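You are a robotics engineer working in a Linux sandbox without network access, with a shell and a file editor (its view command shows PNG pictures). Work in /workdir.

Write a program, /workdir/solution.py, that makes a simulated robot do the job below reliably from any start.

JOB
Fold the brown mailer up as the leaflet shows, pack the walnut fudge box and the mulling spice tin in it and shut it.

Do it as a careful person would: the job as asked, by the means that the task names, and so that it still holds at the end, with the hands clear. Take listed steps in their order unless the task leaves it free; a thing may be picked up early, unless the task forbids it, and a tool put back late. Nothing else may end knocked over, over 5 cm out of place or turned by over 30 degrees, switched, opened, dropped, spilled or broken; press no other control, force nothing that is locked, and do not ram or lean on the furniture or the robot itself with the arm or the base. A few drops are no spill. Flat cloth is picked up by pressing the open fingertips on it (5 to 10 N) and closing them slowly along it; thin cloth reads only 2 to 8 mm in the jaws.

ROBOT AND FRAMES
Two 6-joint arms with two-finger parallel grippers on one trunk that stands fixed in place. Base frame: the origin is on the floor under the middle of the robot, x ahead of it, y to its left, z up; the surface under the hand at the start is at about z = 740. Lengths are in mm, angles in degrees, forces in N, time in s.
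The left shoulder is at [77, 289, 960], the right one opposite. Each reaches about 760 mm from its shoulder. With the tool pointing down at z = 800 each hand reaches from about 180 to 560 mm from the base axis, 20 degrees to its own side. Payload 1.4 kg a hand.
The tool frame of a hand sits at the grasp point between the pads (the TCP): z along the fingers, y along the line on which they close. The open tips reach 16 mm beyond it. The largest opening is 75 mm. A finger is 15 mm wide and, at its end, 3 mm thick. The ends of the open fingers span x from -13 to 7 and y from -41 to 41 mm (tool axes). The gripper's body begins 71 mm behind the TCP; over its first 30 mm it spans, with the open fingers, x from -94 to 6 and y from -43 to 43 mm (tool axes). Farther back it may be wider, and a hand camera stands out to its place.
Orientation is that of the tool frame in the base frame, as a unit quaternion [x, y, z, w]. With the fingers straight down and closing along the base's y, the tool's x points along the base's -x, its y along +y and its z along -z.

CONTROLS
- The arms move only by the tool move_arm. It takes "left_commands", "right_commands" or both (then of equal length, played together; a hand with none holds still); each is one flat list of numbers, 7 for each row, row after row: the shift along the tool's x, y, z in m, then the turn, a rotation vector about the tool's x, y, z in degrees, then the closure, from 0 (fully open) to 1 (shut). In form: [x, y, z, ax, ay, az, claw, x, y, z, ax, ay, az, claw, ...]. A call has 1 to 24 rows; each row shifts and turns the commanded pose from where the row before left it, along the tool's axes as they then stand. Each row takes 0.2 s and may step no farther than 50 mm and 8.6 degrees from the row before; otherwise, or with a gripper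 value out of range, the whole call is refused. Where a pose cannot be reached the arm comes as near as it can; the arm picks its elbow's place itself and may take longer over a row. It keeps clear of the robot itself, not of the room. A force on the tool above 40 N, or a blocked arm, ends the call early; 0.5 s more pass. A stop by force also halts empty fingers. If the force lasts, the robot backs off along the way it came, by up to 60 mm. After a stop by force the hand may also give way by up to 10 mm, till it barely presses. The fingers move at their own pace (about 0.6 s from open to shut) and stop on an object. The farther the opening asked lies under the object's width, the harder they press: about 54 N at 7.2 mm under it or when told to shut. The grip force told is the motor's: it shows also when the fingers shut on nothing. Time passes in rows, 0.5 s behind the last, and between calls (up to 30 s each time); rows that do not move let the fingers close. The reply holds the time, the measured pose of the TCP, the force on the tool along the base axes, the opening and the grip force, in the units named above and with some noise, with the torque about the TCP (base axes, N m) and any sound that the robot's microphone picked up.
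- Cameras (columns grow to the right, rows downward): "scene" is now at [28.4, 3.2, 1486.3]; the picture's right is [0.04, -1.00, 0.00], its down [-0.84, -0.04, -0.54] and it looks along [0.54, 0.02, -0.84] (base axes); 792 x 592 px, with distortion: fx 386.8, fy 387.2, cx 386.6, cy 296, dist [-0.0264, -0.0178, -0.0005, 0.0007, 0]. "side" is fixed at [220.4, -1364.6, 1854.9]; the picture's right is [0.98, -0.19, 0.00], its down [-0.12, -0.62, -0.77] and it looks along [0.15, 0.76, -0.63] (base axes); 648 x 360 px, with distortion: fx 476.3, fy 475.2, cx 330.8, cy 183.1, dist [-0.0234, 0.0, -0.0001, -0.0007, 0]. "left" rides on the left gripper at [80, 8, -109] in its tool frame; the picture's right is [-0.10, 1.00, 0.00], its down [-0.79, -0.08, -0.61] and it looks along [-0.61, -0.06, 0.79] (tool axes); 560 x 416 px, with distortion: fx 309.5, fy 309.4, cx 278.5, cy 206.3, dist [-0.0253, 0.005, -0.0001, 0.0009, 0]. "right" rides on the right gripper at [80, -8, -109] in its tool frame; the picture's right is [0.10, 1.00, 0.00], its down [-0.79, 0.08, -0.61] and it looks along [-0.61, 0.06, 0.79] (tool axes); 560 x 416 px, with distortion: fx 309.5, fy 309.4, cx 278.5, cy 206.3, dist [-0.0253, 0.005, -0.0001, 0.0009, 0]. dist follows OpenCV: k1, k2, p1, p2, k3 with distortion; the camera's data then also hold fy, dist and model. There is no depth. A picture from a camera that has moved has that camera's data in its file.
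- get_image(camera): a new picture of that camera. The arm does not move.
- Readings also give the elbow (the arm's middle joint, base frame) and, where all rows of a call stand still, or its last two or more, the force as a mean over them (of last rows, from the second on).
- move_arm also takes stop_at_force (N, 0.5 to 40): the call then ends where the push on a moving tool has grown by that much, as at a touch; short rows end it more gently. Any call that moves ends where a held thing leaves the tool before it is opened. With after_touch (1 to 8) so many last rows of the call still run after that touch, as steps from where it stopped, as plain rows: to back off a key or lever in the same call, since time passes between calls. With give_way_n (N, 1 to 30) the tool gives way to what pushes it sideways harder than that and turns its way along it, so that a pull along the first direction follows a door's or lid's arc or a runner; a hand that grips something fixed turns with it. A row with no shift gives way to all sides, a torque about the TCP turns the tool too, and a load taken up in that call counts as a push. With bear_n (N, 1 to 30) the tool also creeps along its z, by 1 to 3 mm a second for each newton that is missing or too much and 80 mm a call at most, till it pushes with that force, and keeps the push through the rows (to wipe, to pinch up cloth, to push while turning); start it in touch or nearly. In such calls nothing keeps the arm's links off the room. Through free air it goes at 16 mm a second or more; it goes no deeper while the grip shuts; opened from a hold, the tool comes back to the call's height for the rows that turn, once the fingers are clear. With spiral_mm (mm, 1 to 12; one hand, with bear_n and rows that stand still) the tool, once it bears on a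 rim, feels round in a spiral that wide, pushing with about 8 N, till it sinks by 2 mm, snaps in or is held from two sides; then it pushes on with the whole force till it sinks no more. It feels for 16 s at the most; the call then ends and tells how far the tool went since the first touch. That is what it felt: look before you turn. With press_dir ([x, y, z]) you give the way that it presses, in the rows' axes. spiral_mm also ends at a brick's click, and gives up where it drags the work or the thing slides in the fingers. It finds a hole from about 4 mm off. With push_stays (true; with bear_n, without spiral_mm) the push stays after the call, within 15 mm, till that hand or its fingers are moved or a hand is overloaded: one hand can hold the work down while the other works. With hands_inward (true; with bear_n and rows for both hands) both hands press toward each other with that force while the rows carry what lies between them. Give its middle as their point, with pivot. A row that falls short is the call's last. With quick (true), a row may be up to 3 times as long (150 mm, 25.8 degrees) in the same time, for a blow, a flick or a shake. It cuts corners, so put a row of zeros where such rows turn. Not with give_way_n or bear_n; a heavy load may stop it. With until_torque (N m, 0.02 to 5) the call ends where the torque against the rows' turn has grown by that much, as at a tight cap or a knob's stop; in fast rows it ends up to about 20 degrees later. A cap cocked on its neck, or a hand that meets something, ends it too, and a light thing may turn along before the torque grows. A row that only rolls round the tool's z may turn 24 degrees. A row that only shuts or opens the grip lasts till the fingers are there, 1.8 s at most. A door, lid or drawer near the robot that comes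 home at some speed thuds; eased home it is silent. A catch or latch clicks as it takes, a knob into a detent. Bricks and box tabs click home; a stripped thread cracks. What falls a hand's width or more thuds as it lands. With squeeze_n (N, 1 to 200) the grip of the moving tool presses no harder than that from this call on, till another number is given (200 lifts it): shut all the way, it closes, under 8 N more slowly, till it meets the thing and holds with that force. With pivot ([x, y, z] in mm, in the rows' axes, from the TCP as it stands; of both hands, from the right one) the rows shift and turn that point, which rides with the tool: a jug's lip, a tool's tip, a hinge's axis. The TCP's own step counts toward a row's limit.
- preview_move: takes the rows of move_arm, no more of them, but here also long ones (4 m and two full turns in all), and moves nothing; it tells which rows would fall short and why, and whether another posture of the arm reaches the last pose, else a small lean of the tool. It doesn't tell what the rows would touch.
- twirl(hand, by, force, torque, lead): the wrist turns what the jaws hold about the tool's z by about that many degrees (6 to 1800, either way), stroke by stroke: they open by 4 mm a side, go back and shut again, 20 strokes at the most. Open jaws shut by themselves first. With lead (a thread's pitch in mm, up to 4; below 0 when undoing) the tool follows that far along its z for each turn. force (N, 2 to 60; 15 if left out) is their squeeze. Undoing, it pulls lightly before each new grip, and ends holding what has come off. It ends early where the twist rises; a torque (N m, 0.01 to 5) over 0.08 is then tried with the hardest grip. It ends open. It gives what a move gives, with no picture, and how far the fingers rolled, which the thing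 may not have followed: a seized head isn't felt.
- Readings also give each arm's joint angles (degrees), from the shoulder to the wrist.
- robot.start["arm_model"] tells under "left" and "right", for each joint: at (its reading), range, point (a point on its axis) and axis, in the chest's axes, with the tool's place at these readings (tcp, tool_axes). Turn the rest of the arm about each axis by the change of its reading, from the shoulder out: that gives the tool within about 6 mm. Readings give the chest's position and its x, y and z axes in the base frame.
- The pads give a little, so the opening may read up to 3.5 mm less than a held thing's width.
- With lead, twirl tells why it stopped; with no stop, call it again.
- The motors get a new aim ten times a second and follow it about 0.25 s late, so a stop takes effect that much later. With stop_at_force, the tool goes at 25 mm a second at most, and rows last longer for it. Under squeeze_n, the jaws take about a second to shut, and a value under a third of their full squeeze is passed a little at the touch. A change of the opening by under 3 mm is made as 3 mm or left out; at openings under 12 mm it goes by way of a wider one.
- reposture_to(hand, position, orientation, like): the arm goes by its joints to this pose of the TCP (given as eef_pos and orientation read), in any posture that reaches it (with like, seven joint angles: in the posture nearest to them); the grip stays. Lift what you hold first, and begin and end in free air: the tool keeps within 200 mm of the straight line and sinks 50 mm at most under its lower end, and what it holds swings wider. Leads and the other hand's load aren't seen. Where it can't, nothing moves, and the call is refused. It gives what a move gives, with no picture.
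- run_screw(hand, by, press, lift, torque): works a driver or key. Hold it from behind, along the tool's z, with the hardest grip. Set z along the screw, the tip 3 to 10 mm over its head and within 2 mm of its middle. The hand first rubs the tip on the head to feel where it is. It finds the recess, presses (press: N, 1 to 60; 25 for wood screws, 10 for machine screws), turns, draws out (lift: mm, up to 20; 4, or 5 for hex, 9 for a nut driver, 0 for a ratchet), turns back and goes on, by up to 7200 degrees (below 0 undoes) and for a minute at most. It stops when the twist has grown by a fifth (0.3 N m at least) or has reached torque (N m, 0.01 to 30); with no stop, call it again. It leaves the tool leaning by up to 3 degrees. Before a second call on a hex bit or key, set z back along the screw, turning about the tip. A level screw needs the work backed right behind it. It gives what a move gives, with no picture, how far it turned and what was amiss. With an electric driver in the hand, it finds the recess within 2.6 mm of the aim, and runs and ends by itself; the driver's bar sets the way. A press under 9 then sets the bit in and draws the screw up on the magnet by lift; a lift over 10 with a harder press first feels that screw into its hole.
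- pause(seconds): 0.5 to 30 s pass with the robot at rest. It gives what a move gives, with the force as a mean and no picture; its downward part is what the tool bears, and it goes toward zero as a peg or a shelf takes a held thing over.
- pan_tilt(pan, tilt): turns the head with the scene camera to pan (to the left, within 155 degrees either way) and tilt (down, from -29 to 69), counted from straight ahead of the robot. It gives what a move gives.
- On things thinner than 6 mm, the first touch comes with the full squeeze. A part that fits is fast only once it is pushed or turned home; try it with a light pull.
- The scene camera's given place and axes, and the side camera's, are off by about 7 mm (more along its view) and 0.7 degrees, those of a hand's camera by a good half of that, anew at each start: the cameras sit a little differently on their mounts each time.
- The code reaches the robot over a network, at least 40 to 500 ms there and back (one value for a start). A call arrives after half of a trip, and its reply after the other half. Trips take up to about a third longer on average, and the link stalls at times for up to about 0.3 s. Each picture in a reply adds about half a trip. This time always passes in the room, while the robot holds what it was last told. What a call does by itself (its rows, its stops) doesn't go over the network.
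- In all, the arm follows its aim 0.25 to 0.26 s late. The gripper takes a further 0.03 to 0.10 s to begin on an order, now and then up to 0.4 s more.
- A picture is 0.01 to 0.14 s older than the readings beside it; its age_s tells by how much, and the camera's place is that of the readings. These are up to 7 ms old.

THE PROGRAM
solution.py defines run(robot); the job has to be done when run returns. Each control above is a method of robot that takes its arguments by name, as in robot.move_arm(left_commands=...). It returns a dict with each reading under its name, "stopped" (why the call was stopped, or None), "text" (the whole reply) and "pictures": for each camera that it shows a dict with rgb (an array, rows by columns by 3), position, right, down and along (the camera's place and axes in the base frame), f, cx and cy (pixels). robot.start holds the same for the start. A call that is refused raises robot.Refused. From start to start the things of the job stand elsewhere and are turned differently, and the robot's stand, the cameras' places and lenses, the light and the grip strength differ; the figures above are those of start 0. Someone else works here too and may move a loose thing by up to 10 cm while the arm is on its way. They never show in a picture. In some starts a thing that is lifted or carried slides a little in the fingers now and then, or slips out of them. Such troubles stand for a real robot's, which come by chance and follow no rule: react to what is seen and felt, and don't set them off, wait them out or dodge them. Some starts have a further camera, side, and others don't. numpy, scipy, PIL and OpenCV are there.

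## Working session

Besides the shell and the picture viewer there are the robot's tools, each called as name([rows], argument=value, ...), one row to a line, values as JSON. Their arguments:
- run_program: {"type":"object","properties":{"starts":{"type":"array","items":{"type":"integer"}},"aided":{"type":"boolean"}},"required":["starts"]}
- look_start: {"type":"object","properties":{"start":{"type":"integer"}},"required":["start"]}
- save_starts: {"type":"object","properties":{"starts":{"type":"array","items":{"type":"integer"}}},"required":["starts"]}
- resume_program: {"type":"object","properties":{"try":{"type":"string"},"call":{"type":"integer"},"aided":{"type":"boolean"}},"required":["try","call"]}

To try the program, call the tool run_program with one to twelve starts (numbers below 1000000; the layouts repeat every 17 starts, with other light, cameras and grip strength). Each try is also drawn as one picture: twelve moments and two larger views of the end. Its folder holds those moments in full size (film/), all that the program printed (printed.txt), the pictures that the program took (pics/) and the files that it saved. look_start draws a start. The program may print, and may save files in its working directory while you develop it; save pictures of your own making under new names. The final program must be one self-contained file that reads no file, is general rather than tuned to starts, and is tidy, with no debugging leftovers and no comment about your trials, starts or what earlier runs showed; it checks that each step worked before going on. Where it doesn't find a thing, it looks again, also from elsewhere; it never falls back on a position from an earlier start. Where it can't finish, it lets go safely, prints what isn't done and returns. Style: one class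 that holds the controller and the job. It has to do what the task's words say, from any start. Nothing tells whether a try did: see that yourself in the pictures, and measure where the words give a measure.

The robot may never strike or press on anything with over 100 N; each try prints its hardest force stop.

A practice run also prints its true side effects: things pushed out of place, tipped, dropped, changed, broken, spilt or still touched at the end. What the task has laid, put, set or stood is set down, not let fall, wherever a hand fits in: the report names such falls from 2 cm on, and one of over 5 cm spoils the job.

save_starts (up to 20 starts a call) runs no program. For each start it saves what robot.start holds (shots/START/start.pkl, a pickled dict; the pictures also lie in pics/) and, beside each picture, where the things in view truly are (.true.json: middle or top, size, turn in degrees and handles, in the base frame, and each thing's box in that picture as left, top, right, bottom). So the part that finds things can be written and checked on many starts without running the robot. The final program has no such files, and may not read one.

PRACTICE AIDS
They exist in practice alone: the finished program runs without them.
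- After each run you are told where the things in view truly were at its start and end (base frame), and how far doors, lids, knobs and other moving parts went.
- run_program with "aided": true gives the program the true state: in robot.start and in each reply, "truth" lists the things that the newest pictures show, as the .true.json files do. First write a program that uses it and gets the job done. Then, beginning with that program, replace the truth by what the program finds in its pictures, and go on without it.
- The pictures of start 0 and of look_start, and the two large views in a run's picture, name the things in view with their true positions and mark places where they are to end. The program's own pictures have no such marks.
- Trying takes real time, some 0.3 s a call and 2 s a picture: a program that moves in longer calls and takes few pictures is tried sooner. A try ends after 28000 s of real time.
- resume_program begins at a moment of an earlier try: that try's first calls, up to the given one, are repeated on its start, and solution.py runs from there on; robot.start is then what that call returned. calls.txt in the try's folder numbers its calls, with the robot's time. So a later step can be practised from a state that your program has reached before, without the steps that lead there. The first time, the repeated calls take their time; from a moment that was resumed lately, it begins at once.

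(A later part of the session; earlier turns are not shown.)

run_program(starts=[0,8,11,12,14,15], aided=true)

```text
start 0: the program ran to its end; ended at 338 s after 174 calls; force stops 2, the hardest at 44 N; side effects: none; picture: runs/061_start0/film.png
truly, at the start (base frame, mm): brown mailer middle [371.0, -37.0, 741.0], turned -75.0 degrees; walnut fudge box middle [422.0, 274.0, 750.0], turned -93.0 degrees; brown mailer inside top [375.0, -36.0, 743.0], turned -75.0 degrees; mulling spice tin middle [411.0, -343.0, 749.0], turned -93.0 degrees; brown mailer left wall top middle [329.0, 123.0, 741.0], turned to 0.0 degrees (shut 90.0, open 0.0); brown mailer left inner wall middle [320.0, 156.0, 741.0], turned to 0.0 degrees (shut 90.0, open 0.0); brown mailer left outer wall middle [338.0, 89.0, 741.0], turned to -0.0 degrees (shut 90.0, open 0.0); brown mailer right front ear middle [315.0, -177.0, 741.0], turned to -0.0 degrees (shut 90.0, open 0.0); brown mailer front wall middle [284.0, -60.0, 741.0], turned to 0.0 degrees (shut 90.0, open 0.0); brown mailer left front ear middle [254.0, 58.0, 741.0], turned to -0.0 degrees (shut 90.0, open 0.0); brown mailer right outer wall middle [404.0, -163.0, 741.0], turned to -0.0 degrees (shut 90.0, open 0.0); brown mailer left back ear middle [426.0, 103.0, 741.0], turned to 0.0 degrees (shut 90.0, open 0.0); brown mailer right wall top middle [413.0, -196.0, 741.0], turned to 0.0 degrees (shut 90.0, open 0.0); brown mailer right inner wall middle [422.0, -229.0, 741.0], turned to 0.0 degrees (shut 90.0, open 0.0); brown mailer right back ear middle [488.0, -131.0, 741.0], turned to 0.0 degrees (shut 90.0, open 0.0); brown mailer back wall middle [458.0, -14.0, 741.0], turned to -0.0 degrees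 (shut 90.0, open 0.0)
truly, at the end (base frame, mm): brown mailer middle [381.0, 47.0, 742.0], turned -99.0 degrees; walnut fudge box middle [340.0, 385.0, 750.0], turned -179.0 degrees; brown mailer inside top [385.0, 46.0, 743.0], turned -99.0 degrees; mulling spice tin middle [347.0, -382.0, 749.0], turned -179.0 degrees; brown mailer left inner wall middle [411.0, 244.0, 742.0], turned to 0.1 degrees (shut 90.0, open 0.0); brown mailer left front ear middle [311.0, 180.0, 742.0], turned to 1.1 degrees (shut 90.0, open 0.0); brown mailer left wall top middle [406.0, 210.0, 742.0], turned to -0.1 degrees (shut 90.0, open 0.0); brown mailer right inner wall middle [351.0, -150.0, 742.0], turned to 0.8 degrees (shut 90.0, open 0.0); brown mailer left outer wall middle [401.0, 176.0, 742.0], turned to 0.0 degrees (shut 90.0, open 0.0); brown mailer right wall top middle [356.0, -116.0, 742.0], turned to 0.7 degrees (shut 90.0, open 0.0); brown mailer left back ear middle [470.0, 151.0, 773.0], turned to 37.3 degrees (shut 90.0, open 0.0); brown mailer right outer wall middle [362.0, -81.0, 741.0], turned to -0.0 degrees (shut 90.0, open 0.0); brown mailer right front ear middle [275.0, -59.0, 742.0], turned to 1.0 degrees (shut 90.0, open 0.0); brown mailer front wall middle [292.0, 61.0, 742.0], turned to 0.8 degrees (shut 90.0, open 0.0); brown mailer right back ear middle [445.0, -85.0, 760.0], turned to -1.0 degrees (shut 90.0, open 0.0); teal t-shirt middle [606.0, -629.0, 774.0], its own corners (two of the hem, then the upper outer ends) [[606.0, -698.0, 742.0], [607.0, -641.0, 741.0], [700.0, -601.0, 741.0], [525.0, -688.0, 745.0]], the middle of its top edge [612.0, -538.0, 741.0], 21% lying open
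truly, parts that move: brown mailer left wall top turns from 90 (shut) to 0 (open) degrees: 0 at the start, -0.1 to 1.2 on the way, -0.1 at the end; brown mailer left inner wall turns from 90 (shut) to 0 (open) degrees: 0 at the start, -0.1 to 0.8 on the way, 0.1 at the end; brown mailer left outer wall turns from 90 (shut) to 0 (open) degrees: -0 at the start, -1.2 to 1.8 on the way, 0 at the end; brown mailer right front ear turns from 90 (shut) to 0 (open) degrees: -0 at the start, -0 to 1 on the way, 1 at the end; brown mailer front wall turns from 90 (shut) to 0 (open) degrees: 0 at the start, 0 to 0.8 on the way, 0.8 at the end; brown mailer left front ear turns from 90 (shut) to 0 (open) degrees: -0 at the start, -0 to 1.3 on the way, 1.1 at the end; brown mailer right outer wall turns from 90 (shut) to 0 (open) degrees: -0 at the start, -2.7 to 0.6 on the way, -0 at the end; brown mailer left back ear turns from 90 (shut) to 0 (open) degrees: 0 at the start, 0 to 70.6 on the way, 37.3 at the end
he hardest at 44 N
  [155] stops so far: 1, the hardest at 44 N
  [156] stops so far: 1, the hardest at 44 N
   survey share 0.87 off[ 0.5  0.1 -0.6] back=20 fit-back 27
157 true (bw~[33, 26, 24]) box [360.0, -12.0, 742.0] -91.0 0 lbe=9 lwt=1 rbe=1 rlw=-8
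  [158] stops so far: 1, the hardest at 44 N
  [160] stops so far: 1, the hardest at 44 N
  [161] stops so far: 1, the hardest at 44 N
  [162] stops so far: 1, the hardest at 44 N
162 up box [365.0, -12.0, 742.0] -91.0 0 bw=52 lbe=14 llw=-9 lwt=1 lid=-1 rbe=2 rlw=-9
     l [105.1,115.2,27.4]/[54.0,115.6,3.4] F[2,1,18] w54 g6 r [57.5,-118.5,4.6]/[106.8,-119.1,28.8] F[-2,-2,18] w52 g4
  [163] stops so far: 1, the hardest at 44 N
163 top box [362.0, -11.0, 741.0] -91.0 0 bw=79 lbe=4 llw=-9 low=2 lwt=1 lid=-1 rbe=-8 rlw=-9
     l [91.9,113.2,43.2]/[57.7,114.7,4.1] F[3,-1,12] w50 g15 r [59.5,-119.4,6.8]/[91.0,-119.1,43.7] F[2,0,11] w46 g6
  [164] stops so far: 1, the hardest at 44 N
164 regrip box [376.0, -6.0, 741.0] -99.0 0 bw=78 lbe=23 llw=-18 lwt=1 rbe=-16 rlw=-8
     l [65.5,116.4,2.9]/[21.2,110.8,3.4] F[0,1,14] w42 g1 r [62.1,-118.7,5.4]/[94.0,-114.4,42.4] F[0,0,12] w47 g8
  [165] stops so far: 1, the hardest at 44 N
165 regrip box [378.0, -6.0, 743.0] -98.0 1 bw=46 lbe=65 lfe=1 llw=-18 low=1 lwt=1 rbe=-10 riw=1 rlw=-16 row=-3 rwt=1
     l [64.7,115.3,2.8]/[20.4,110.6,3.4] F[1,1,14] w42 g0 r [60.5,-120.5,1.3]/[104.7,-115.5,3.7] F[2,-2,13] w42 g1
  [166] stops so far: 2, the hardest at 44 N | stopped in row 11 (left hand): the force on the tool passed its limit at 41 N (the readings are from after the stop); the commanded pose is now the measured one
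raise the back wall: a move was cut short (stopped in row 11 (left hand): the force on the tool passed its limit at 41 N (the readings are from after the stop); the commanded pose is now the measured one)
  [167] left hand out of reach, approached as far as the arm can: row 1 (row 1: the arm can't take that pose from this posture; short by 0.0 mm and 3.0 degrees) | stops so far: 2, the hardest at 44 N
  [168] stops so far: 2, the hardest at 44 N
  [169] stops so far: 2, the hardest at 44 N
  [170] stops so far: 2, the hardest at 44 N
  [171] stops so far: 2, the hardest at 44 N
  [172] stops so far: 2, the hardest at 44 N
  [173] stops so far: 2, the hardest at 44 N
   survey share 0.86 off[ 1.3 -0.7 -0.1] back=40 fit-back 39
174 true (bw~[68, 37]) box [381.0, 47.0, 742.0] -99.0 0 fw=1 lbe=37 lfe=1 rbe=-1 rfe=1 riw=1 rwt=1
GAVE UP
LOG 1:1 2:1 3:2 4:1 t 337.8

start 8: the program ran to its end; ended at 435 s after 211 calls; force stops 1, the hardest at 40 N; side effects: none; picture: runs/061_start8/film.png
truly, at the start (base frame, mm): brown mailer middle [320.0, 95.0, 741.0], turned -61.0 degrees; walnut fudge box middle [373.0, 409.0, 750.0], turned -83.0 degrees; brown mailer inside top [324.0, 97.0, 743.0], turned -61.0 degrees; mulling spice tin middle [393.0, -192.0, 749.0], turned -68.0 degrees; brown mailer right front ear middle [302.0, -55.0, 741.0], turned to -0.0 degrees (shut 90.0, open 0.0); brown mailer left back ear middle [339.0, 244.0, 741.0], turned to 0.0 degrees (shut 90.0, open 0.0); brown mailer left lid wing middle [424.0, 279.0, 741.0], turned to 0.0 degrees (shut 90.0, open 0.0); brown mailer front wall middle [242.0, 51.0, 741.0], turned to 0.0 degrees (shut 90.0, open 0.0); brown mailer right outer wall middle [384.0, -19.0, 741.0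], turned to -0.0 degrees (shut 90.0, open 0.0); brown mailer left inner wall middle [223.0, 268.0, 741.0], turned to 0.0 degrees (shut 90.0, open 0.0); brown mailer right wall top middle [401.0, -49.0, 741.0], turned to 0.0 degrees (shut 90.0, open 0.0); brown mailer left wall top middle [240.0, 239.0, 741.0], turned to 0.0 degrees (shut 90.0, open 0.0); brown mailer left outer wall middle [257.0, 208.0, 741.0], turned to -0.0 degrees (shut 90.0, open 0.0); brown mailer right inner wall middle [418.0, -79.0, 741.0], turned to 0.0 degrees (shut 90.0, open 0.0); brown mailer back wall middle [399.0, 139.0, 741.0], turned to -0.0 degrees (shut 90.0, open 0.0); brown mailer lid middle [477.0, 182.0, 741.0], turned to -0.0 degrees (shut 90.0, open 0.0)
truly, at the end (base frame, mm): brown mailer middle [364.0, -5.0, 741.0], turned -88.0 degrees; walnut fudge box middle [373.0, 409.0, 750.0], turned -83.0 degrees; brown mailer inside top [368.0, -5.0, 743.0], turned -88.0 degrees; mulling spice tin middle [344.0, -387.0, 749.0], turned -3.0 degrees; brown mailer left inner wall middle [359.0, 194.0, 742.0], turned to 0.1 degrees (shut 90.0, open 0.0); brown mailer right inner wall middle [369.0, -204.0, 743.0], turned to 0.8 degrees (shut 90.0, open 0.0); teal t-shirt middle [556.0, -479.0, 774.0], its own corners (two of the hem, then the upper outer ends) [[556.0, -548.0, 742.0], [557.0, -491.0, 741.0], [650.0, -451.0, 741.0], [475.0, -538.0, 745.0]], the middle of its top edge [562.0, -388.0, 741.0], 21% lying open; brown mailer left wall top middle [360.0, 160.0, 742.0], turned to 1.0 degrees (shut 90.0, open 0.0); brown mailer right wall top middle [368.0, -170.0, 742.0], turned to 0.9 degrees (shut 90.0, open 0.0); brown mailer right front ear middle [286.0, -128.0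, 762.0], turned to -1.3 degrees (shut 90.0, open 0.0); brown mailer left front ear middle [279.0, 114.0, 762.0], turned to -1.4 degrees (shut 90.0, open 0.0); brown mailer left outer wall middle [360.0, 125.0, 742.0], turned to 0.0 degrees (shut 90.0, open 0.0); brown mailer right outer wall middle [367.0, -135.0, 742.0], turned to 0.0 degrees (shut 90.0, open 0.0); brown mailer left lid wing middle [471.0, 108.0, 851.0], turned to -9.5 degrees (shut 90.0, open 0.0); brown mailer left back ear middle [427.0, 118.0, 771.0], turned to 10.7 degrees (shut 90.0, open 0.0); brown mailer right lid wing middle [479.0, -111.0, 851.0], turned to -14.7 degrees (shut 90.0, open 0.0)
truly, parts that move: brown mailer right front ear turns from 90 (shut) to 0 (open) degrees: -0 at the start, -3.9 to 1.3 on the way, -1.3 at the end; brown mailer left back ear turns from 90 (shut) to 0 (open) degrees: 0 at the start, 0 to 25.1 on the way, 10.7 at the end; brown mailer left lid wing turns from 90 (shut) to 0 (open) degrees: 0 at the start, -15.3 to 0.8 on the way, -9.5 at the end; brown mailer front wall turns from 90 (shut) to 0 (open) degrees: 0 at the start, -0.1 to 77.1 on the way, 43.5 at the end; brown mailer right outer wall turns from 90 (shut) to 0 (open) degrees: -0 at the start, -3.8 to 0.9 on the way, 0 at the end; brown mailer left inner wall turns from 90 (shut) to 0 (open) degrees: 0 at the start, 0 to 0.1 on the way, 0.1 at the end; brown mailer right wall top turns from 90 (shut) to 0 (open) degrees: 0 at the start, 0 to 1.6 on the way, 0.9 at the end; brown mailer left wall top turns from 90 (shut) to 0 (open) degrees: 0 at the start, 0 to 6.2 on the way, 1 at the end
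-4.0, 741.0] -88.0 0 bw=67 fw=68 lbe=11 lfe=-1 lwt=1 rbe=-0 rfe=-1 riw=1 rwt=1
     l [-50.7,85.0,3.9]/[-99.1,84.5,24.7] F[-1,0,17] w50 g0 r [-98.1,-84.5,25.3]/[-49.4,-84.2,4.3] F[1,-2,20] w51 g0
175 up box [370.0, -4.0, 741.0] -88.0 0 bw=67 fw=70 lbe=11 lfe=-1 lwt=1 rbe=-0 rfe=-1 riw=1 rwt=1
     l [-49.7,85.1,3.9]/[-96.6,84.7,24.3] F[-1,0,18] w49 g0 r [-96.0,-85.2,25.4]/[-48.1,-85.0,4.4] F[0,0,16] w50 g0
178 up box [369.0, -4.0, 741.0] -88.0 0 bw=67 fw=71 lbe=11 lfe=-1 lwt=1 rbe=-0 rfe=-1 riw=1 rwt=1
     l [-47.8,84.5,4.0]/[-97.3,84.0,25.2] F[-1,1,16] w52 g0 r [-94.9,-84.7,24.9]/[-46.5,-84.1,4.1] F[0,-1,21] w50 g0
181 up box [367.0, -4.0, 741.0] -88.0 0 bw=67 fw=75 lbe=11 lfe=-1 lwt=1 rbe=-0 rfe=-1 riw=1 rwt=1
     l [-45.8,84.9,4.3]/[-95.3,84.4,25.5] F[0,0,16] w52 g0 r [-91.8,-84.2,24.2]/[-44.3,-83.6,4.3] F[0,-1,18] w49 g0
184 up box [364.0, -4.0, 741.0] -88.0 0 bw=67 fw=77 lbe=11 lfe=-1 lwt=1 rbe=-0 rfe=-1 riw=1 rwt=1
     l [-44.5,84.3,4.2]/[-91.2,83.7,24.2] F[-1,0,15] w48 g0 r [-88.8,-84.9,24.7]/[-40.6,-84.1,4.3] F[0,0,18] w50 g0
raise the front wall: a wall does not come off the table
   survey share 0.61 off[0.7 1.4 0.4] front=40 back=80 fit-back 68
194 true (bw~[74, 65, 65]) box [364.0, -4.0, 741.0] -88.0 0 lbe=11 lfe=-1 llw=-10 lwt=1 rfe=-1 riw=1 rlw=-15 rwt=1
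199 up box [363.0, -5.0, 741.0] -89.0 0 bw=67 fw=70 lbe=11 lfe=-1 lwt=1 rbe=-0 rfe=-1 riw=1 rwt=1
     l [-50.7,86.7,3.3]/[-99.2,85.4,23.9] F[1,2,24] w50 g0 r [-96.9,-86.0,25.0]/[-49.2,-84.9,4.6] F[-1,0,12] w50 g0
  [202] stops so far: 1, the hardest at 40 N | stopped in row 2 (left hand): the force on the tool passed its limit at 40 N (the readings are from after the stop); the commanded pose is now the measured one
raise the front wall: a move was cut short (stopped in row 2 (left hand): the force on the tool passed its limit at 40 N (the readings are from after the stop); the commanded pose is now the measured one)
  [203] stops so far: 1, the hardest at 40 N
  [204] stops so far: 1, the hardest at 40 N
  [205] stops so far: 1, the hardest at 40 N
  [206] stops so far: 1, the hardest at 40 N
  [207] stops so far: 1, the hardest at 40 N
  [208] stops so far: 1, the hardest at 40 N
  [209] stops so far: 1, the hardest at 40 N
  [210] stops so far: 1, the hardest at 40 N
   survey share 0.62 off[0.7 2.  0.2] front=40 back=80 fit-back 68
211 true (bw~[74, 65, 64]) box [364.0, -5.0, 741.0] -88.0 0 lbe=11 lfe=-1 llw=-10 lwt=1 rfe=-1 riw=1 rlw=-15 rwt=1
GAVE UP
LOG 1:1 2:1 3:1 4:3 5:1 t 435.3

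start 11: the program ran to its end; ended at 529 s after 257 calls; force stops 0; side effects: none; picture: runs/061_start11/film.png
truly, at the start (base frame, mm): brown mailer middle [319.0, 28.0, 741.0], turned -129.0 degrees; walnut fudge box middle [363.0, 383.0, 750.0], turned -102.0 degrees; brown mailer inside top [322.0, 26.0, 743.0], turned -129.0 degrees; mulling spice tin middle [357.0, -271.0, 749.0], turned -78.0 degrees; brown mailer right back ear middle [312.0, -122.0, 741.0], turned to 0.0 degrees (shut 90.0, open 0.0); brown mailer back wall middle [390.0, -29.0, 741.0], turned to -0.0 degrees (shut 90.0, open 0.0); brown mailer right outer wall middle [237.0, -73.0, 741.0], turned to -0.0 degrees (shut 90.0, open 0.0); brown mailer left front ear middle [326.0, 178.0, 741.0], turned to -0.0 degrees (shut 90.0, open 0.0); brown mailer left inner wall middle [444.0, 183.0, 741.0], turned to 0.0 degrees (shut 90.0, open 0.0); brown mailer right lid wing middle [390.0, -171.0, 741.0], turned to 0.0 degrees (shut 90.0, open 0.0); brown mailer right wall top middle [215.0, -100.0, 741.0], turned to 0.0 degrees (shut 90.0, open 0.0); brown mailer left wall top middle [423.0, 156.0, 741.0], turned to 0.0 degrees (shut 90.0, open 0.0); brown mailer lid middle [459.0, -85.0, 741.0], turned to -0.0 degrees (shut 90.0, open 0.0); brown mailer left outer wall middle [401.0, 129.0, 741.0], turned to -0.0 degrees (shut 90.0, open 0.0); brown mailer right inner wall middle [194.0, -127.0, 741.0], turned to 0.0 degrees (shut 90.0, open 0.0); brown mailer right front ear middle [174.0, -10.0, 741.0], turned to -0.0 degrees (shut 90.0, open 0.0)
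truly, at the end (base frame, mm): brown mailer middle [360.0, -250.0, 741.0], turned -35.0 degrees; walnut fudge box middle [363.0, 383.0, 750.0], turned -102.0 degrees; brown mailer inside top [362.0, -246.0, 743.0], turned -35.0 degrees; mulling spice tin middle [361.0, -394.0, 749.0], turned -1.0 degrees; brown mailer front wall middle [325.0, -299.0, 773.0], turned to 88.3 degrees (shut 90.0, open 0.0); brown mailer right front ear middle [419.0, -332.0, 772.0], turned to 89.5 degrees (shut 90.0, open 0.0); brown mailer right wall top middle [438.0, -304.0, 805.0], turned to 79.8 degrees (shut 90.0, open 0.0); brown mailer right inner wall middle [435.0, -302.0, 775.0], turned to 99.4 degrees (shut 90.0, open 0.0); brown mailer tuck flap middle [400.0, -192.0, 947.0], turned to -0.8 degrees (shut 90.0, open 0.0); brown mailer right outer wall middle [441.0, -306.0, 773.0], turned to 89.6 degrees (shut 90.0, open 0.0); brown mailer lid middle [397.0, -197.0, 862.0], turned to -1.3 degrees (shut 90.0, open 0.0); brown mailer left front ear middle [257.0, -220.0, 772.0], turned to 76.2 degrees (shut 90.0, open 0.0); brown mailer right lid wing middle [489.0, -256.0, 862.0], turned to -9.9 degrees (shut 90.0, open 0.0); brown mailer right back ear middle [457.0, -276.0, 773.0], turned to 89.5 degrees (shut 90.0, open 0.0); brown mailer back wall middle [394.0, -200.0, 773.0], turned to 87.9 degrees (shut 90.0, open 0.0); brown mailer left lid wing middle [308.0, -131.0, 862.0], turned to -8.8 degrees (shut 90.0, open 0.0)
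truly, parts that move: brown mailer right back ear turns from 90 (shut) to 0 (open) degrees: 0 at the start, -0.3 to 157.8 on the way, 89.5 at the end; brown mailer back wall turns from 90 (shut) to 0 (open) degrees: -0 at the start, -0 to 131.4 on the way, 87.9 at the end; brown mailer right outer wall turns from 90 (shut) to 0 (open) degrees: -0 at the start, -0.3 to 90.5 on the way, 89.6 at the end; brown mailer left front ear turns from 90 (shut) to 0 (open) degrees: -0 at the start, -11.2 to 154 on the way, 76.2 at the end; brown mailer left inner wall turns from 90 (shut) to 0 (open) degrees: 0 at the start, 0 to 0.9 on the way, 0.9 at the end; brown mailer right lid wing turns from 90 (shut) to 0 (open) degrees: 0 at the start, -22.9 to 0 on the way, -9.9 at the end; brown mailer right wall top turns from 90 (shut) to 0 (open) degrees: 0 at the start, 0 to 88.6 on the way, 79.8 at the end; brown mailer left wall top turns from 90 (shut) to 0 (open) degrees: 0 at the start, 0 to 1.3 on the way, 1 at the end
row=90 rwt=41
     l [34.8,93.4,34.8] F[-1,1,0] w2 g28
234 propped box [405.0, -4.0, 741.0] -92.0 0 bw=90 lbe=92 lfe=86 llw=-9 low=1 lwt=1 rbe=90 rfe=89 riw=61 rlw=-10 row=89 rwt=45
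     l [25.1,92.6,18.2] F[-6,4,27] w2 g29
235 eased box [405.0, -4.0, 741.0] -93.0 0 bw=86 lbe=92 lfe=86 llw=-9 low=1 lwt=1 rbe=89 rfe=89 riw=61 rlw=-10 row=89 rwt=46
     l [24.2,93.7,20.8] F[-4,3,6] w2 g28
236 low box [407.0, -4.0, 741.0] -92.0 0 bw=86 fw=84 lbe=91 lfe=86 llw=-9 low=1 lwt=1 rbe=89 rfe=89 riw=92 row=88 rwt=64
     r [18.6,-67.2,16.6]/[19.7,-102.0,14.8] F[-3,0,6] w32 g1
237 fork box [407.0, -5.0, 742.0] -92.0 0 bw=86 lbe=91 lfe=86 liw=1 llw=-9 low=1 lwt=1 rbe=89 rfe=89 riw=101 row=89 rwt=65
     r [20.5,-77.1,18.0]/[21.2,-102.7,16.5] F[1,2,-3] w23 g1
238 risen box [407.0, -5.0, 742.0] -92.0 0 bw=86 lbe=91 lfe=86 llw=-9 low=1 lwt=1 rbe=90 rfe=90 riw=112 rlw=-10 row=90 rwt=66
     r [20.3,-87.0,18.4]/[20.7,-100.9,18.2] F[0,2,-2] w12 g1
239 shut box [407.0, -6.0, 742.0] -92.0 0 bw=86 lbe=91 lfe=86 llw=-9 low=0 lwt=1 rbe=90 rfe=90 riw=112 rlw=-10 row=90 rwt=68
     r [20.4,-89.6,17.8]/[20.7,-100.4,17.8] F[1,2,-1] w8 g55
  [241] heard: click, click
241 pressed box [407.0, -6.0, 741.0] -91.0 0 bw=86 lbe=90 lfe=86 liw=1 llw=-9 low=0 lwt=1 rbe=90 rfe=90 riw=95 row=90 rwt=85
     r [21.3,-89.6,14.4]/[21.3,-101.2,14.4] F[-12,-2,26] w9 g10
245 seated box [408.0, -7.0, 742.0] -91.0 0 bw=86 fw=88 lbe=90 lfe=86 llw=-9 low=1 lwt=1 rbe=90 rfe=90 riw=94 row=90 rwt=86
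     r [-23.1,-88.1,62.6]/[-23.0,-98.9,62.6] F[-5,0,23] w8 g55
246 off box [405.0, -17.0, 756.0] -93.0 7 bw=91 lbe=91 lfe=86 llw=-9 low=6 lwt=1 rbe=90 rfe=90 riw=98 rlw=-10 row=90 rwt=82
     r [-21.1,-81.5,89.0]/[-20.7,-92.0,89.1] F[2,1,-8] w8 g55
   survey share 0.10 off[272.3 377.   -1.5] front=89 back=89 feL=88 feR=88 beL=88 beR=88 outerR=90 fit-back 88
251 true box [274.0, -355.0, 861.0] -88.0 26 bw=91 fw=88 lbe=90 lfe=76 lid=-1 rbe=90 rfe=90 riw=99 rlw=-10 row=90 rwt=81
   survey share 0.01 off[ 26.6 406.5 -28.4] front=89 back=89 feL=88 feR=88 beL=88 beR=88 outerR=90 fit-back 89
254 true box [273.0, -354.0, 861.0] -88.0 27 bw=91 fw=88 lbe=90 lfe=76 lid=-1 rbe=90 rfe=90 riw=99 rlw=-10 row=90 rwt=81
   survey share 0.10 off[ 218.3  117.2 -101.6] front=86 back=61 feL=88 feR=88 beL=88 beR=88 outerR=52 fit-back 67
257 true box [360.0, -250.0, 741.0] -35.0 0 bw=88 fw=88 lfe=76 llw=-9 lid=-1 rbe=90 rfe=90 riw=99 rlw=-10 row=90 rwt=80 tf=-1
STUCK the mailer is not in sight
LOG 1:1 2:1 3:1 4:2 5:1 6:1 7:1 8:1 t 528.6

start 12: the program ran to its end; ended at 246 s after 121 calls; force stops 0; side effects: none; picture: runs/061_start12/film.png
truly, at the start (base frame, mm): brown mailer middle [325.0, 164.0, 741.0], turned -85.0 degrees; walnut fudge box middle [372.0, 461.0, 750.0], turned -97.0 degrees; brown mailer inside top [329.0, 165.0, 743.0], turned -85.0 degrees; mulling spice tin middle [345.0, -169.0, 749.0], turned -118.0 degrees; brown mailer right front ear middle [247.0, 36.0, 741.0], turned to -0.0 degrees (shut 90.0, open 0.0); brown mailer right outer wall middle [336.0, 35.0, 741.0], turned to -0.0 degrees (shut 90.0, open 0.0); brown mailer right wall top middle [339.0, 0.0, 741.0], turned to 0.0 degrees (shut 90.0, open 0.0); brown mailer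 right inner wall middle [342.0, -34.0, 741.0], turned to 0.0 degrees (shut 90.0, open 0.0); brown mailer front wall middle [235.0, 157.0, 741.0], turned to 0.0 degrees (shut 90.0, open 0.0); brown mailer left wall top middle [311.0, 329.0, 741.0], turned to 0.0 degrees (shut 90.0, open 0.0); brown mailer right back ear middle [424.0, 51.0, 741.0], turned to 0.0 degrees (shut 90.0, open 0.0); brown mailer left inner wall middle [308.0, 363.0, 741.0], turned to 0.0 degrees (shut 90.0, open 0.0); brown mailer left outer wall middle [314.0, 294.0, 741.0], turned to -0.0 degrees (shut 90.0, open 0.0); brown mailer left front ear middle [226.0, 277.0, 741.0], turned to -0.0 degrees (shut 90.0, open 0.0); brown mailer left back ear middle [403.0, 293.0, 741.0], turned to 0.0 degrees (shut 90.0, open 0.0); brown mailer back wall middle [415.0, 172.0, 741.0], turned to -0.0 degrees (shut 90.0, open 0.0)
truly, at the end (base frame, mm): brown mailer middle [358.0, 56.0, 742.0], turned -87.0 degrees; walnut fudge box middle [372.0, 461.0, 750.0], turned -97.0 degrees; brown mailer inside top [362.0, 56.0, 743.0], turned -87.0 degrees; mulling spice tin middle [352.0, -394.0, 749.0], turned 179.0 degrees; brown mailer left inner wall middle [346.0, 254.0, 742.0], turned to -0.0 degrees (shut 90.0, open 0.0); brown mailer left wall top middle [348.0, 220.0, 742.0], turned to 0.1 degrees (shut 90.0, open 0.0); brown mailer left outer wall middle [350.0, 185.0, 742.0], turned to 0.0 degrees (shut 90.0, open 0.0); brown mailer left front ear middle [262.0, 171.0, 742.0], turned to 0.0 degrees (shut 90.0, open 0.0); teal t-shirt middle [556.0, -429.0, 774.0], its own corners (two of the hem, then the upper outer ends) [[557.0, -498.0, 742.0], [557.0, -441.0, 741.0], [650.0, -401.0, 741.0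], [475.0, -488.0, 745.0]], the middle of its top edge [562.0, -338.0, 741.0], 21% lying open; brown mailer left back ear middle [440.0, 182.0, 742.0], turned to 0.0 degrees (shut 90.0, open 0.0); brown mailer right inner wall middle [370.0, -143.0, 742.0], turned to -0.0 degrees (shut 90.0, open 0.0); brown mailer right wall top middle [368.0, -109.0, 742.0], turned to 0.0 degrees (shut 90.0, open 0.0); brown mailer left lid wing middle [531.0, 176.0, 742.0], turned to 0.0 degrees (shut 90.0, open 0.0); brown mailer right front ear middle [276.0, -71.0, 742.0], turned to 0.0 degrees (shut 90.0, open 0.0); brown mailer right outer wall middle [366.0, -74.0, 742.0], turned to -0.0 degrees (shut 90.0, open 0.0); brown mailer front wall middle [268.0, 50.0, 742.0], turned to 0.0 degrees (shut 90.0, open 0.0)
truly, parts that move: brown mailer right front ear turns from 90 (shut) to 0 (open) degrees: -0 at the start, -0 to 0.1 on the way, 0 at the end; brown mailer right outer wall turns from 90 (shut) to 0 (open) degrees: -0 at the start, -0 to -0 on the way, -0 at the end; brown mailer right wall top turns from 90 (shut) to 0 (open) degrees: 0 at the start, 0 to 0.1 on the way, 0 at the end; brown mailer right inner wall turns from 90 (shut) to 0 (open) degrees: 0 at the start, 0 to 0 on the way, -0 at the end; brown mailer front wall turns from 90 (shut) to 0 (open) degrees: 0 at the start, 0 to 0 on the way, 0 at the end; brown mailer left wall top turns from 90 (shut) to 0 (open) degrees: 0 at the start, 0 to 0.1 on the way, 0.1 at the end; brown mailer right back ear turns from 90 (shut) to 0 (open) degrees: 0 at the start, 0 to 0 on the way, 0 at the end; brown mailer left inner wall turns from 90 (shut) to 0 (open) degrees: 0 at the start, 0 to 0 on the way, -0 at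 the end
blank [322. 174.] [-9.1  5.8 -0.5  0.4  0.6 -0.2] off[0.  0.  0.9]
## measure the left arm
   cal left sights 12 tips 2 touches 2 miss 1.7 [-1.2  0.1 -0.   3.2  1.   2.5  9.3  2.4 -2.3  0.2 -0.3]
   survey share 0.93 off[0.  0.  0.9]  fit-back -0
39 true box [325.0, 164.0, 741.0] -85.0 0 
== 1: call 40 t=85.0 cpu=7
## measure the right arm
   cal right sights 12 tips 2 touches 3 miss 1.5 [ 1.1  1.1 -0.4  0.1  0.5 -1.2  6.   8.1 -0.6 -0.3 -1.2]
   survey share 0.94 off[-0.1 -0.9  0.9]  fit-back -0
75 true box [325.0, 165.0, 742.0] -85.0 0 
== 2: call 76 t=159.9 cpu=15
## clear the way
   thing left [366. 470.] clear 0.82 off[ 1.4 -2.9 -0.8] z750.0 tilt0
   thing right [ 349. -156.] clear 0.93 off[-5.9  4.8  0.4] z749.0 tilt0
   thing right [ 348. -156.] clear 0.77 off[-5.5  3.9  1.8] z749.0 tilt0
   thing left [366. 469.] clear 0.83 off[ 2.4 -2.7  1.3] z750.0 tilt0
   thing right [ 360. -381.] clear 0.90 off[-10.9  -3.2   2.4] z749.0 tilt0
== 3: call 93 t=186.8 cpu=16
## lay the blank square
   survey share 0.94 off[-0.1 -0.9  0.9]  fit-back -0
94 true box [325.0, 165.0, 742.0] -85.0 0 
98 slid box [362.0, 63.0, 742.0] -82.0 0 
     l [77.1,71.9,3.1] F[-4,4,4] w0 g46 r [-62.8,-164.1,-1.0] F[-7,11,21] w0 g18
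   survey share 0.92 off[1.5 1.3 0.8]  fit-back 0
103 true (bw~[1, 0]) box [366.0, 60.0, 742.0] -81.0 0 
   survey share 0.93 off[1.5 1.4 0.8]  fit-back 0
104 true (bw~[1, 0]) box [366.0, 60.0, 742.0] -81.0 0 
107 slid box [365.0, 55.0, 742.0] -83.0 0 
     l [-34.6,94.6,4.2] F[-1,2,1] w0 g46 r [60.8,-200.1,1.0] F[3,5,6] w0 g18
   survey share 0.93 off[1.1 1.  1.4]  fit-back 0
112 true (bw~[1, 0]) box [359.0, 55.0, 742.0] -87.0 0 
   survey share 0.93 off[1.2 0.9 1.4]  fit-back 0
113 true (bw~[1, 0]) box [359.0, 55.0, 742.0] -87.0 0 
116 slid box [359.0, 55.0, 742.0] -87.0 0 
     l [-34.6,87.8,4.3] F[-1,0,2] w0 g46 r [74.4,-188.5,0.7] F[1,6,6] w0 g18
   survey share 0.93 off[1.4 0.7 1.4]  fit-back -0
121 true (bw~[1, 0]) box [358.0, 56.0, 742.0] -87.0 0 
GAVE UP
LOG 1:1 2:1 3:1 t 245.5

start 14: the program ran to its end; ended at 716 s after 356 calls; force stops 0; side effects: none; picture: runs/061_start14/film.png
truly, at the start (base frame, mm): brown mailer middle [449.0, -8.0, 741.0], turned -80.0 degrees; walnut fudge box middle [451.0, 338.0, 750.0], turned -81.0 degrees; brown mailer inside top [453.0, -7.0, 743.0], turned -80.0 degrees; mulling spice tin middle [464.0, -319.0, 749.0], turned -83.0 degrees; brown mailer left front ear middle [341.0, 97.0, 741.0], turned to -0.0 degrees (shut 90.0, open 0.0); brown mailer front wall middle [360.0, -23.0, 741.0], turned to 0.0 degrees (shut 90.0, open 0.0); brown mailer left outer wall middle [427.0, 121.0, 741.0], turned to -0.0 degrees (shut 90.0, open 0.0); brown mailer left wall top middle [421.0, 155.0, 741.0], turned to 0.0 degrees (shut 90.0, open 0.0); brown mailer left inner wall middle [416.0, 189.0, 741.0], turned to 0.0 degrees (shut 90.0, open 0.0); brown mailer right front ear middle [382.0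, -142.0, 741.0], turned to -0.0 degrees (shut 90.0, open 0.0); brown mailer left back ear middle [517.0, 127.0, 741.0], turned to 0.0 degrees (shut 90.0, open 0.0); brown mailer back wall middle [539.0, 8.0, 741.0], turned to -0.0 degrees (shut 90.0, open 0.0); brown mailer right outer wall middle [471.0, -136.0, 741.0], turned to -0.0 degrees (shut 90.0, open 0.0); brown mailer right inner wall middle [483.0, -204.0, 741.0], turned to 0.0 degrees (shut 90.0, open 0.0); brown mailer right wall top middle [477.0, -170.0, 741.0], turned to 0.0 degrees (shut 90.0, open 0.0); brown mailer left lid wing middle [608.0, 131.0, 741.0], turned to 0.0 degrees (shut 90.0, open 0.0)
truly, at the end (base frame, mm): brown mailer middle [398.0, -4.0, 741.0], turned -87.0 degrees; walnut fudge box middle [353.0, 384.0, 750.0], turned -4.0 degrees; brown mailer inside top [402.0, -4.0, 743.0], turned -87.0 degrees; mulling spice tin middle [355.0, -383.0, 749.0], turned 0.0 degrees; brown mailer left inner wall middle [391.0, 139.0, 795.0], turned to 44.6 degrees (shut 90.0, open 0.0); brown mailer left wall top middle [391.0, 155.0, 765.0], turned to 58.4 degrees (shut 90.0, open 0.0); brown mailer left lid wing middle [456.0, 109.0, 863.0], turned to -10.2 degrees (shut 90.0, open 0.0); brown mailer right lid wing middle [466.0, -111.0, 863.0], turned to -10.6 degrees (shut 90.0, open 0.0); brown mailer right wall top middle [402.0, -99.0, 804.0], turned to 91.1 degrees (shut 90.0, open 0.0); brown mailer left outer wall middle [392.0, 124.0, 752.0], turned to 18.8 degrees (shut 90.0, open 0.0); brown mailer right front ear middle [369.0, -100.0, 772.0], turned to 89.5 degrees (shut 90.0, open 0.0); brown mailer right outer wall middle [402.0, -102.0, 773.0], turned to 89.6 degrees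 (shut 90.0, open 0.0); brown mailer left front ear middle [360.0, 90.0, 772.0], turned to 88.9 degrees (shut 90.0, open 0.0); brown mailer right inner wall middle [402.0, -95.0, 773.0], turned to 88.2 degrees (shut 90.0, open 0.0); brown mailer right back ear middle [435.0, -97.0, 772.0], turned to 89.5 degrees (shut 90.0, open 0.0); brown mailer left back ear middle [426.0, 93.0, 772.0], turned to 88.0 degrees (shut 90.0, open 0.0)
truly, parts that move: brown mailer left front ear turns from 90 (shut) to 0 (open) degrees: -0 at the start, -10.6 to 158.6 on the way, 88.9 at the end; brown mailer front wall turns from 90 (shut) to 0 (open) degrees: 0 at the start, 0 to 140.8 on the way, 89.3 at the end; brown mailer left outer wall turns from 90 (shut) to 0 (open) degrees: -0 at the start, -0.7 to 90.4 on the way, 18.8 at the end; brown mailer left wall top turns from 90 (shut) to 0 (open) degrees: 0 at the start, 0 to 103.7 on the way, 58.4 at the end; brown mailer left inner wall turns from 90 (shut) to 0 (open) degrees: 0 at the start, 0 to 79.5 on the way, 44.6 at the end; brown mailer right front ear turns from 90 (shut) to 0 (open) degrees: -0 at the start, -9.3 to 162.2 on the way, 89.5 at the end; brown mailer left back ear turns from 90 (shut) to 0 (open) degrees: 0 at the start, -0.1 to 156.9 on the way, 88 at the end; brown mailer back wall turns from 90 (shut) to 0 (open) degrees: -0 at the start, -0 to 131.6 on the way, 90.3 at the end
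5,109.7,87.7] F[-1,1,0] w0 g44
337 bent (bw~[129, 130, 86]) box [406.0, -16.0, 741.0] -93.0 0 fw=89 lbe=109 lfe=111 liw=42 llw=-10 low=46 lwt=78 rbe=90 rfe=90 riw=88 row=90 rwt=91
     l [5.8,105.2,61.0]/[6.1,60.3,95.7] F[-5,3,15] w54 g0
338 low (bw~[130, 130, 86]) box [406.0, -16.0, 741.0] -93.0 0 fw=89 lbe=86 lfe=89 liw=40 llw=-10 low=41 lwt=80 rbe=90 rfe=90 riw=88 row=90 rwt=91
     l [38.8,114.6,56.6]/[43.9,80.7,60.9] F[0,3,17] w32 g2
339 fork (bw~[131, 130, 87]) box [406.0, -16.0, 741.0] -93.0 0 fw=89 lbe=83 lfe=89 liw=43 llw=-10 low=37 lwt=80 rbe=90 rfe=90 riw=88 row=90 rwt=91
     l [38.6,110.5,58.2]/[41.8,85.8,62.2] F[3,0,11] w23 g3
340 risen (bw~[131, 129, 87]) box [405.0, -15.0, 741.0] -93.0 0 fw=89 lbe=83 lfe=89 liw=48 llw=-10 low=34 lwt=76 rbe=90 rfe=90 riw=88 row=90 rwt=91
     l [39.2,105.3,60.2]/[41.4,89.1,62.4] F[4,0,10] w14 g2
341 shut (bw~[130, 129, 87]) box [405.0, -15.0, 741.0] -93.0 0 fw=89 lbe=88 lfe=89 liw=52 llw=-10 low=31 lwt=74 rbe=90 rfe=90 riw=88 row=90 rwt=91
     l [37.1,110.0,57.6] F[-1,4,15] w0 g42
343 pressed (bw~[130, 129, 87]) box [405.0, -15.0, 741.0] -93.0 0 fw=89 lbe=88 lfe=88 liw=41 llw=-10 low=30 lwt=84 rbe=90 rfe=90 riw=88 row=90 rwt=91
     l [38.6,113.8,51.8] F[-5,6,24] w0 g42
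344 pressed (bw~[130, 131, 88]) box [405.0, -15.0, 741.0] -92.0 0 fw=89 lbe=91 lfe=91 liw=51 llw=-10 low=17 lwt=92 rbe=90 rfe=90 riw=88 row=90 rwt=91
     l [36.4,119.2,42.2] F[3,1,6] w0 g42
345 pressed (bw~[130, 131, 88]) box [403.0, -14.0, 742.0] -91.0 0 fw=89 lbe=92 lfe=135 liw=80 llw=-10 low=1 lwt=104 rbe=90 rfe=90 riw=88 row=90 rwt=91
     l [9.6,110.3,10.9] F[4,0,10] w0 g42
346 pressed (bw~[130, 131, 88]) box [403.0, -14.0, 742.0] -91.0 0 fw=89 lbe=92 lfe=135 liw=80 llw=-10 low=1 lwt=104 rbe=90 rfe=90 riw=88 row=90 rwt=91
     l [9.4,110.3,10.0] F[-1,3,19] w0 g42
350 seated box [403.0, -13.0, 742.0] -91.0 0 bw=90 fw=89 lbe=88 lfe=89 liw=45 low=19 lwt=58 rbe=90 rfe=90 riw=88 row=90 rwt=91
     l [-48.1,114.2,52.1] F[2,-1,0] w0 g43
351 off (bw~[131, 131, 89]) box [403.0, -13.0, 742.0] -91.0 0 fw=89 lbe=88 lfe=89 liw=45 llw=-10 low=19 lwt=58 rbe=90 rfe=90 riw=88 row=90 rwt=91
     l [-33.0,106.2,90.5] F[0,0,-2] w0 g43
   survey share 0.70 off[ 2.   0.3 -0.6] front=89 back=89 feL=88 feR=88 beL=88 beR=88 outerL=52 outerR=90 fit-back 92
356 true (bw~[130, 131, 88, 88]) box [398.0, -4.0, 741.0] -87.0 0 lbe=88 lfe=89 liw=45 llw=-10 low=19 lwt=58 rbe=90 rfe=90 riw=88 rlw=-11 row=90 rwt=91
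GAVE UP
LOG 1:1 2:1 3:2 4:1 5:1 6:1 7:1 8:1 9:1 t 716.0

start 15: the program ran to its end; ended at 988 s after 464 calls; force stops 1, the hardest at 54 N; side effects: none; picture: runs/061_start15/film.png
truly, at the start (base frame, mm): brown mailer middle [282.0, -49.0, 741.0], turned -109.0 degrees; walnut fudge box middle [312.0, 255.0, 750.0], turned -90.0 degrees; brown mailer inside top [285.0, -51.0, 743.0], turned -109.0 degrees; mulling spice tin middle [316.0, -357.0, 749.0], turned -82.0 degrees; brown mailer right back ear middle [326.0, -193.0, 741.0], turned to 0.0 degrees (shut 90.0, open 0.0); brown mailer right lid wing middle [415.0, -213.0, 741.0], turned to 0.0 degrees (shut 90.0, open 0.0); brown mailer right outer wall middle [239.0, -172.0, 741.0], turned to -0.0 degrees (shut 90.0, open 0.0); brown mailer right wall top middle [227.0, -205.0, 741.0], turned to 0.0 degrees (shut 90.0, open 0.0); brown mailer right inner wall middle [216.0, -237.0, 741.0], turned to 0.0 degrees (shut 90.0, open 0.0); brown mailer back wall middle [367.0, -79.0, 741.0], turned to -0.0 degrees (shut 90.0, open 0.0); brown mailer lid middle [451.0, -109.0, 741.0], turned to -0.0 degrees (shut 90.0, open 0.0); brown mailer left outer wall middle [324.0, 73.0, 741.0], turned to -0.0 degrees (shut 90.0, open 0.0); brown mailer left front ear middle [237.0, 94.0, 741.0], turned to -0.0 degrees (shut 90.0, open 0.0); brown mailer left wall top middle [336.0, 106.0, 741.0], turned to 0.0 degrees (shut 90.0, open 0.0); brown mailer front wall middle [196.0, -20.0, 741.0], turned to 0.0 degrees (shut 90.0, open 0.0); brown mailer left inner wall middle [347.0, 139.0, 741.0], turned to 0.0 degrees (shut 90.0, open 0.0)
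truly, at the end (base frame, mm): brown mailer middle [386.0, -15.0, 741.0], turned -100.0 degrees; walnut fudge box middle [350.0, 398.0, 750.0], turned 1.0 degrees; brown mailer inside top [390.0, -16.0, 743.0], turned -100.0 degrees; mulling spice tin middle [396.0, -17.0, 752.0], turned 79.0 degrees; brown mailer right wall top middle [370.0, -109.0, 805.0], turned to 81.3 degrees (shut 90.0, open 0.0); brown mailer right lid wing middle [368.0, -99.0, 817.0], turned to 92.4 degrees (shut 90.0, open 0.0); brown mailer right outer wall middle [369.0, -112.0, 773.0], turned to 89.6 degrees (shut 90.0, open 0.0); brown mailer right front ear middle [338.0, -104.0, 771.0], turned to 89.5 degrees (shut 90.0, open 0.0); teal t-shirt middle [506.0, -629.0, 774.0], its own corners (two of the hem, then the upper outer ends) [[506.0, -698.0, 742.0], [507.0, -641.0, 741.0], [600.0, -601.0, 741.0], [425.0, -688.0, 745.0]], the middle of its top edge [512.0, -538.0, 741.0], 21% lying open; brown mailer right inner wall middle [370.0, -105.0, 775.0], turned to 98.0 degrees (shut 90.0, open 0.0); brown mailer right back ear middle [401.0, -115.0, 771.0], turned to 89.5 degrees (shut 90.0, open 0.0); brown mailer left wall top middle [402.0, 78.0, 804.0], turned to 93.7 degrees (shut 90.0, open 0.0); brown mailer left front ear middle [370.0, 84.0, 771.0], turned to 89.5 degrees (shut 90.0, open 0.0); brown mailer left lid wing middle [397.0, 71.0, 817.0], turned to 91.1 degrees (shut 90.0, open 0.0); brown mailer tuck flap middle [321.0, -4.0, 870.0], turned to 28.0 degrees (shut 90.0, open 0.0); brown mailer left outer wall middle [403.0, 82.0, 773.0], turned to 89.6 degrees (shut 90.0, open 0.0)
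truly, parts that move: brown mailer right back ear turns from 90 (shut) to 0 (open) degrees: 0 at the start, -3.4 to 157.3 on the way, 89.5 at the end; brown mailer right lid wing turns from 90 (shut) to 0 (open) degrees: 0 at the start, -24.3 to 157.9 on the way, 92.4 at the end; brown mailer right outer wall turns from 90 (shut) to 0 (open) degrees: -0 at the start, -0.7 to 90.4 on the way, 89.6 at the end; brown mailer right wall top turns from 90 (shut) to 0 (open) degrees: 0 at the start, 0 to 89.6 on the way, 81.3 at the end; brown mailer right inner wall turns from 90 (shut) to 0 (open) degrees: 0 at the start, 0 to 111 on the way, 98 at the end; brown mailer back wall turns from 90 (shut) to 0 (open) degrees: -0 at the start, -0 to 130.2 on the way, 91.2 at the end; brown mailer lid turns from 90 (shut) to 0 (open) degrees: -0 at the start, -5.6 to 87.6 on the way, 55.3 at the end; brown mailer left outer wall turns from 90 (shut) to 0 (open) degrees: -0 at the start, -0.4 to 90.4 on the way, 89.6 at the end
[-1,1,0] w49 g0 r [-8.7,-90.9,66.1]/[-8.6,-101.0,58.7] F[-4,-4,21] w10 g4
  [451] stops so far: 1, the hardest at 54 N
451 68/112 box [396.0, -11.0, 741.0] -99.0 0 bw=91 fw=91 llw=91 lwt=94 lid=87 rbe=90 rfe=90 riw=98 rlw=92 row=90 rwt=81 tf=28
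     l [-5.9,-28.4,88.2]/[-54.0,-29.2,70.0] F[1,-1,1] w49 g0 r [-8.5,-90.4,66.4]/[-8.4,-100.8,58.8] F[-3,-4,21] w10 g4
  [452] stops so far: 1, the hardest at 54 N
452 77/102 box [396.0, -11.0, 741.0] -99.0 0 bw=91 fw=91 lfe=90 llw=91 lid=86 rbe=90 rfe=90 riw=98 rlw=92 row=90 rwt=81 tf=31
     l [-32.0,-22.8,71.9]/[-73.4,-23.5,64.0] F[0,-2,2] w40 g0 r [-8.1,-89.9,67.0]/[-8.0,-100.2,59.3] F[0,-4,20] w10 g5
  [453] stops so far: 1, the hardest at 54 N
453 83 (bw~[132, 146, 145]) box [396.0, -11.0, 741.0] -99.0 0 fw=91 lfe=90 llw=91 lwt=94 lid=87 rbe=90 rfe=90 riw=98 rlw=92 row=90 rwt=81 tf=31
     l [-43.0,-19.7,70.3]/[-95.4,-20.9,71.7] F[-1,2,1] w50 g0 r [-8.1,-89.9,67.0]/[-8.0,-100.2,59.3] F[-1,-3,21] w10 g5
  [454] stops so far: 1, the hardest at 54 N
454 shut (bw~[132, 146, 146]) box [396.0, -11.0, 741.0] -99.0 0 fw=91 lfe=90 llw=91 lwt=94 lid=88 rbe=90 rfe=90 riw=98 rlw=92 row=90 rwt=81 tf=24
     l [-45.2,-19.7,67.1]/[-97.5,-21.0,67.6] F[0,4,20] w50 g0 r [-8.0,-89.8,67.0]/[-7.9,-100.2,59.3] F[1,-4,20] w10 g4
  [455] stops so far: 1, the hardest at 54 N
  [456] stops so far: 1, the hardest at 54 N
  [457] stops so far: 1, the hardest at 54 N
  [458] stops so far: 1, the hardest at 54 N
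458 off (bw~[133, 144, 144]) box [388.0, -15.0, 741.0] -99.0 0 fw=91 lfe=90 llw=91 lwt=94 lid=84 rbe=90 rfe=90 riw=98 rlw=92 row=90 rwt=81 tf=28
     l [-46.8,-18.7,75.7]/[-99.1,-20.1,78.9] F[2,-2,-1] w50 g0
  [459] stops so far: 1, the hardest at 54 N
  [460] stops so far: 1, the hardest at 54 N
   survey share 0.91 off[0.4 1.5 1.3] front=89 back=89 lid=60 tuck=50 feL=88 feR=88 beL=88 beR=88 outerL=90 outerR=90 wingL=95 wingR=95 fit-back 94
461 true (bw~[132, 130, 129]) box [386.0, -15.0, 741.0] -100.0 0 lfe=90 llw=91 low=90 lwt=94 rbe=90 rfe=90 riw=98 rlw=92 row=90 rwt=81 tf=28
  [462] stops so far: 1, the hardest at 54 N
  [464] stops so far: 1, the hardest at 54 N
   survey share 0.69 off[0.6 0.4 1.1] front=89 back=89 lid=60 tuck=50 feL=88 feR=88 beL=88 beR=88 outerL=90 outerR=90 wingL=95 wingR=95 fit-back 93
464 true (bw~[132, 130, 129]) box [386.0, -15.0, 741.0] -100.0 0 lfe=90 llw=91 low=90 lwt=94 rbe=90 rfe=90 riw=98 rlw=92 row=90 rwt=81 tf=28
GAVE UP
LOG 1:1 2:1 3:2 4:2 5:1 6:2 7:1 8:1 9:1 10:1 11:1 12:1 13:1 14:1 t 987.6
```

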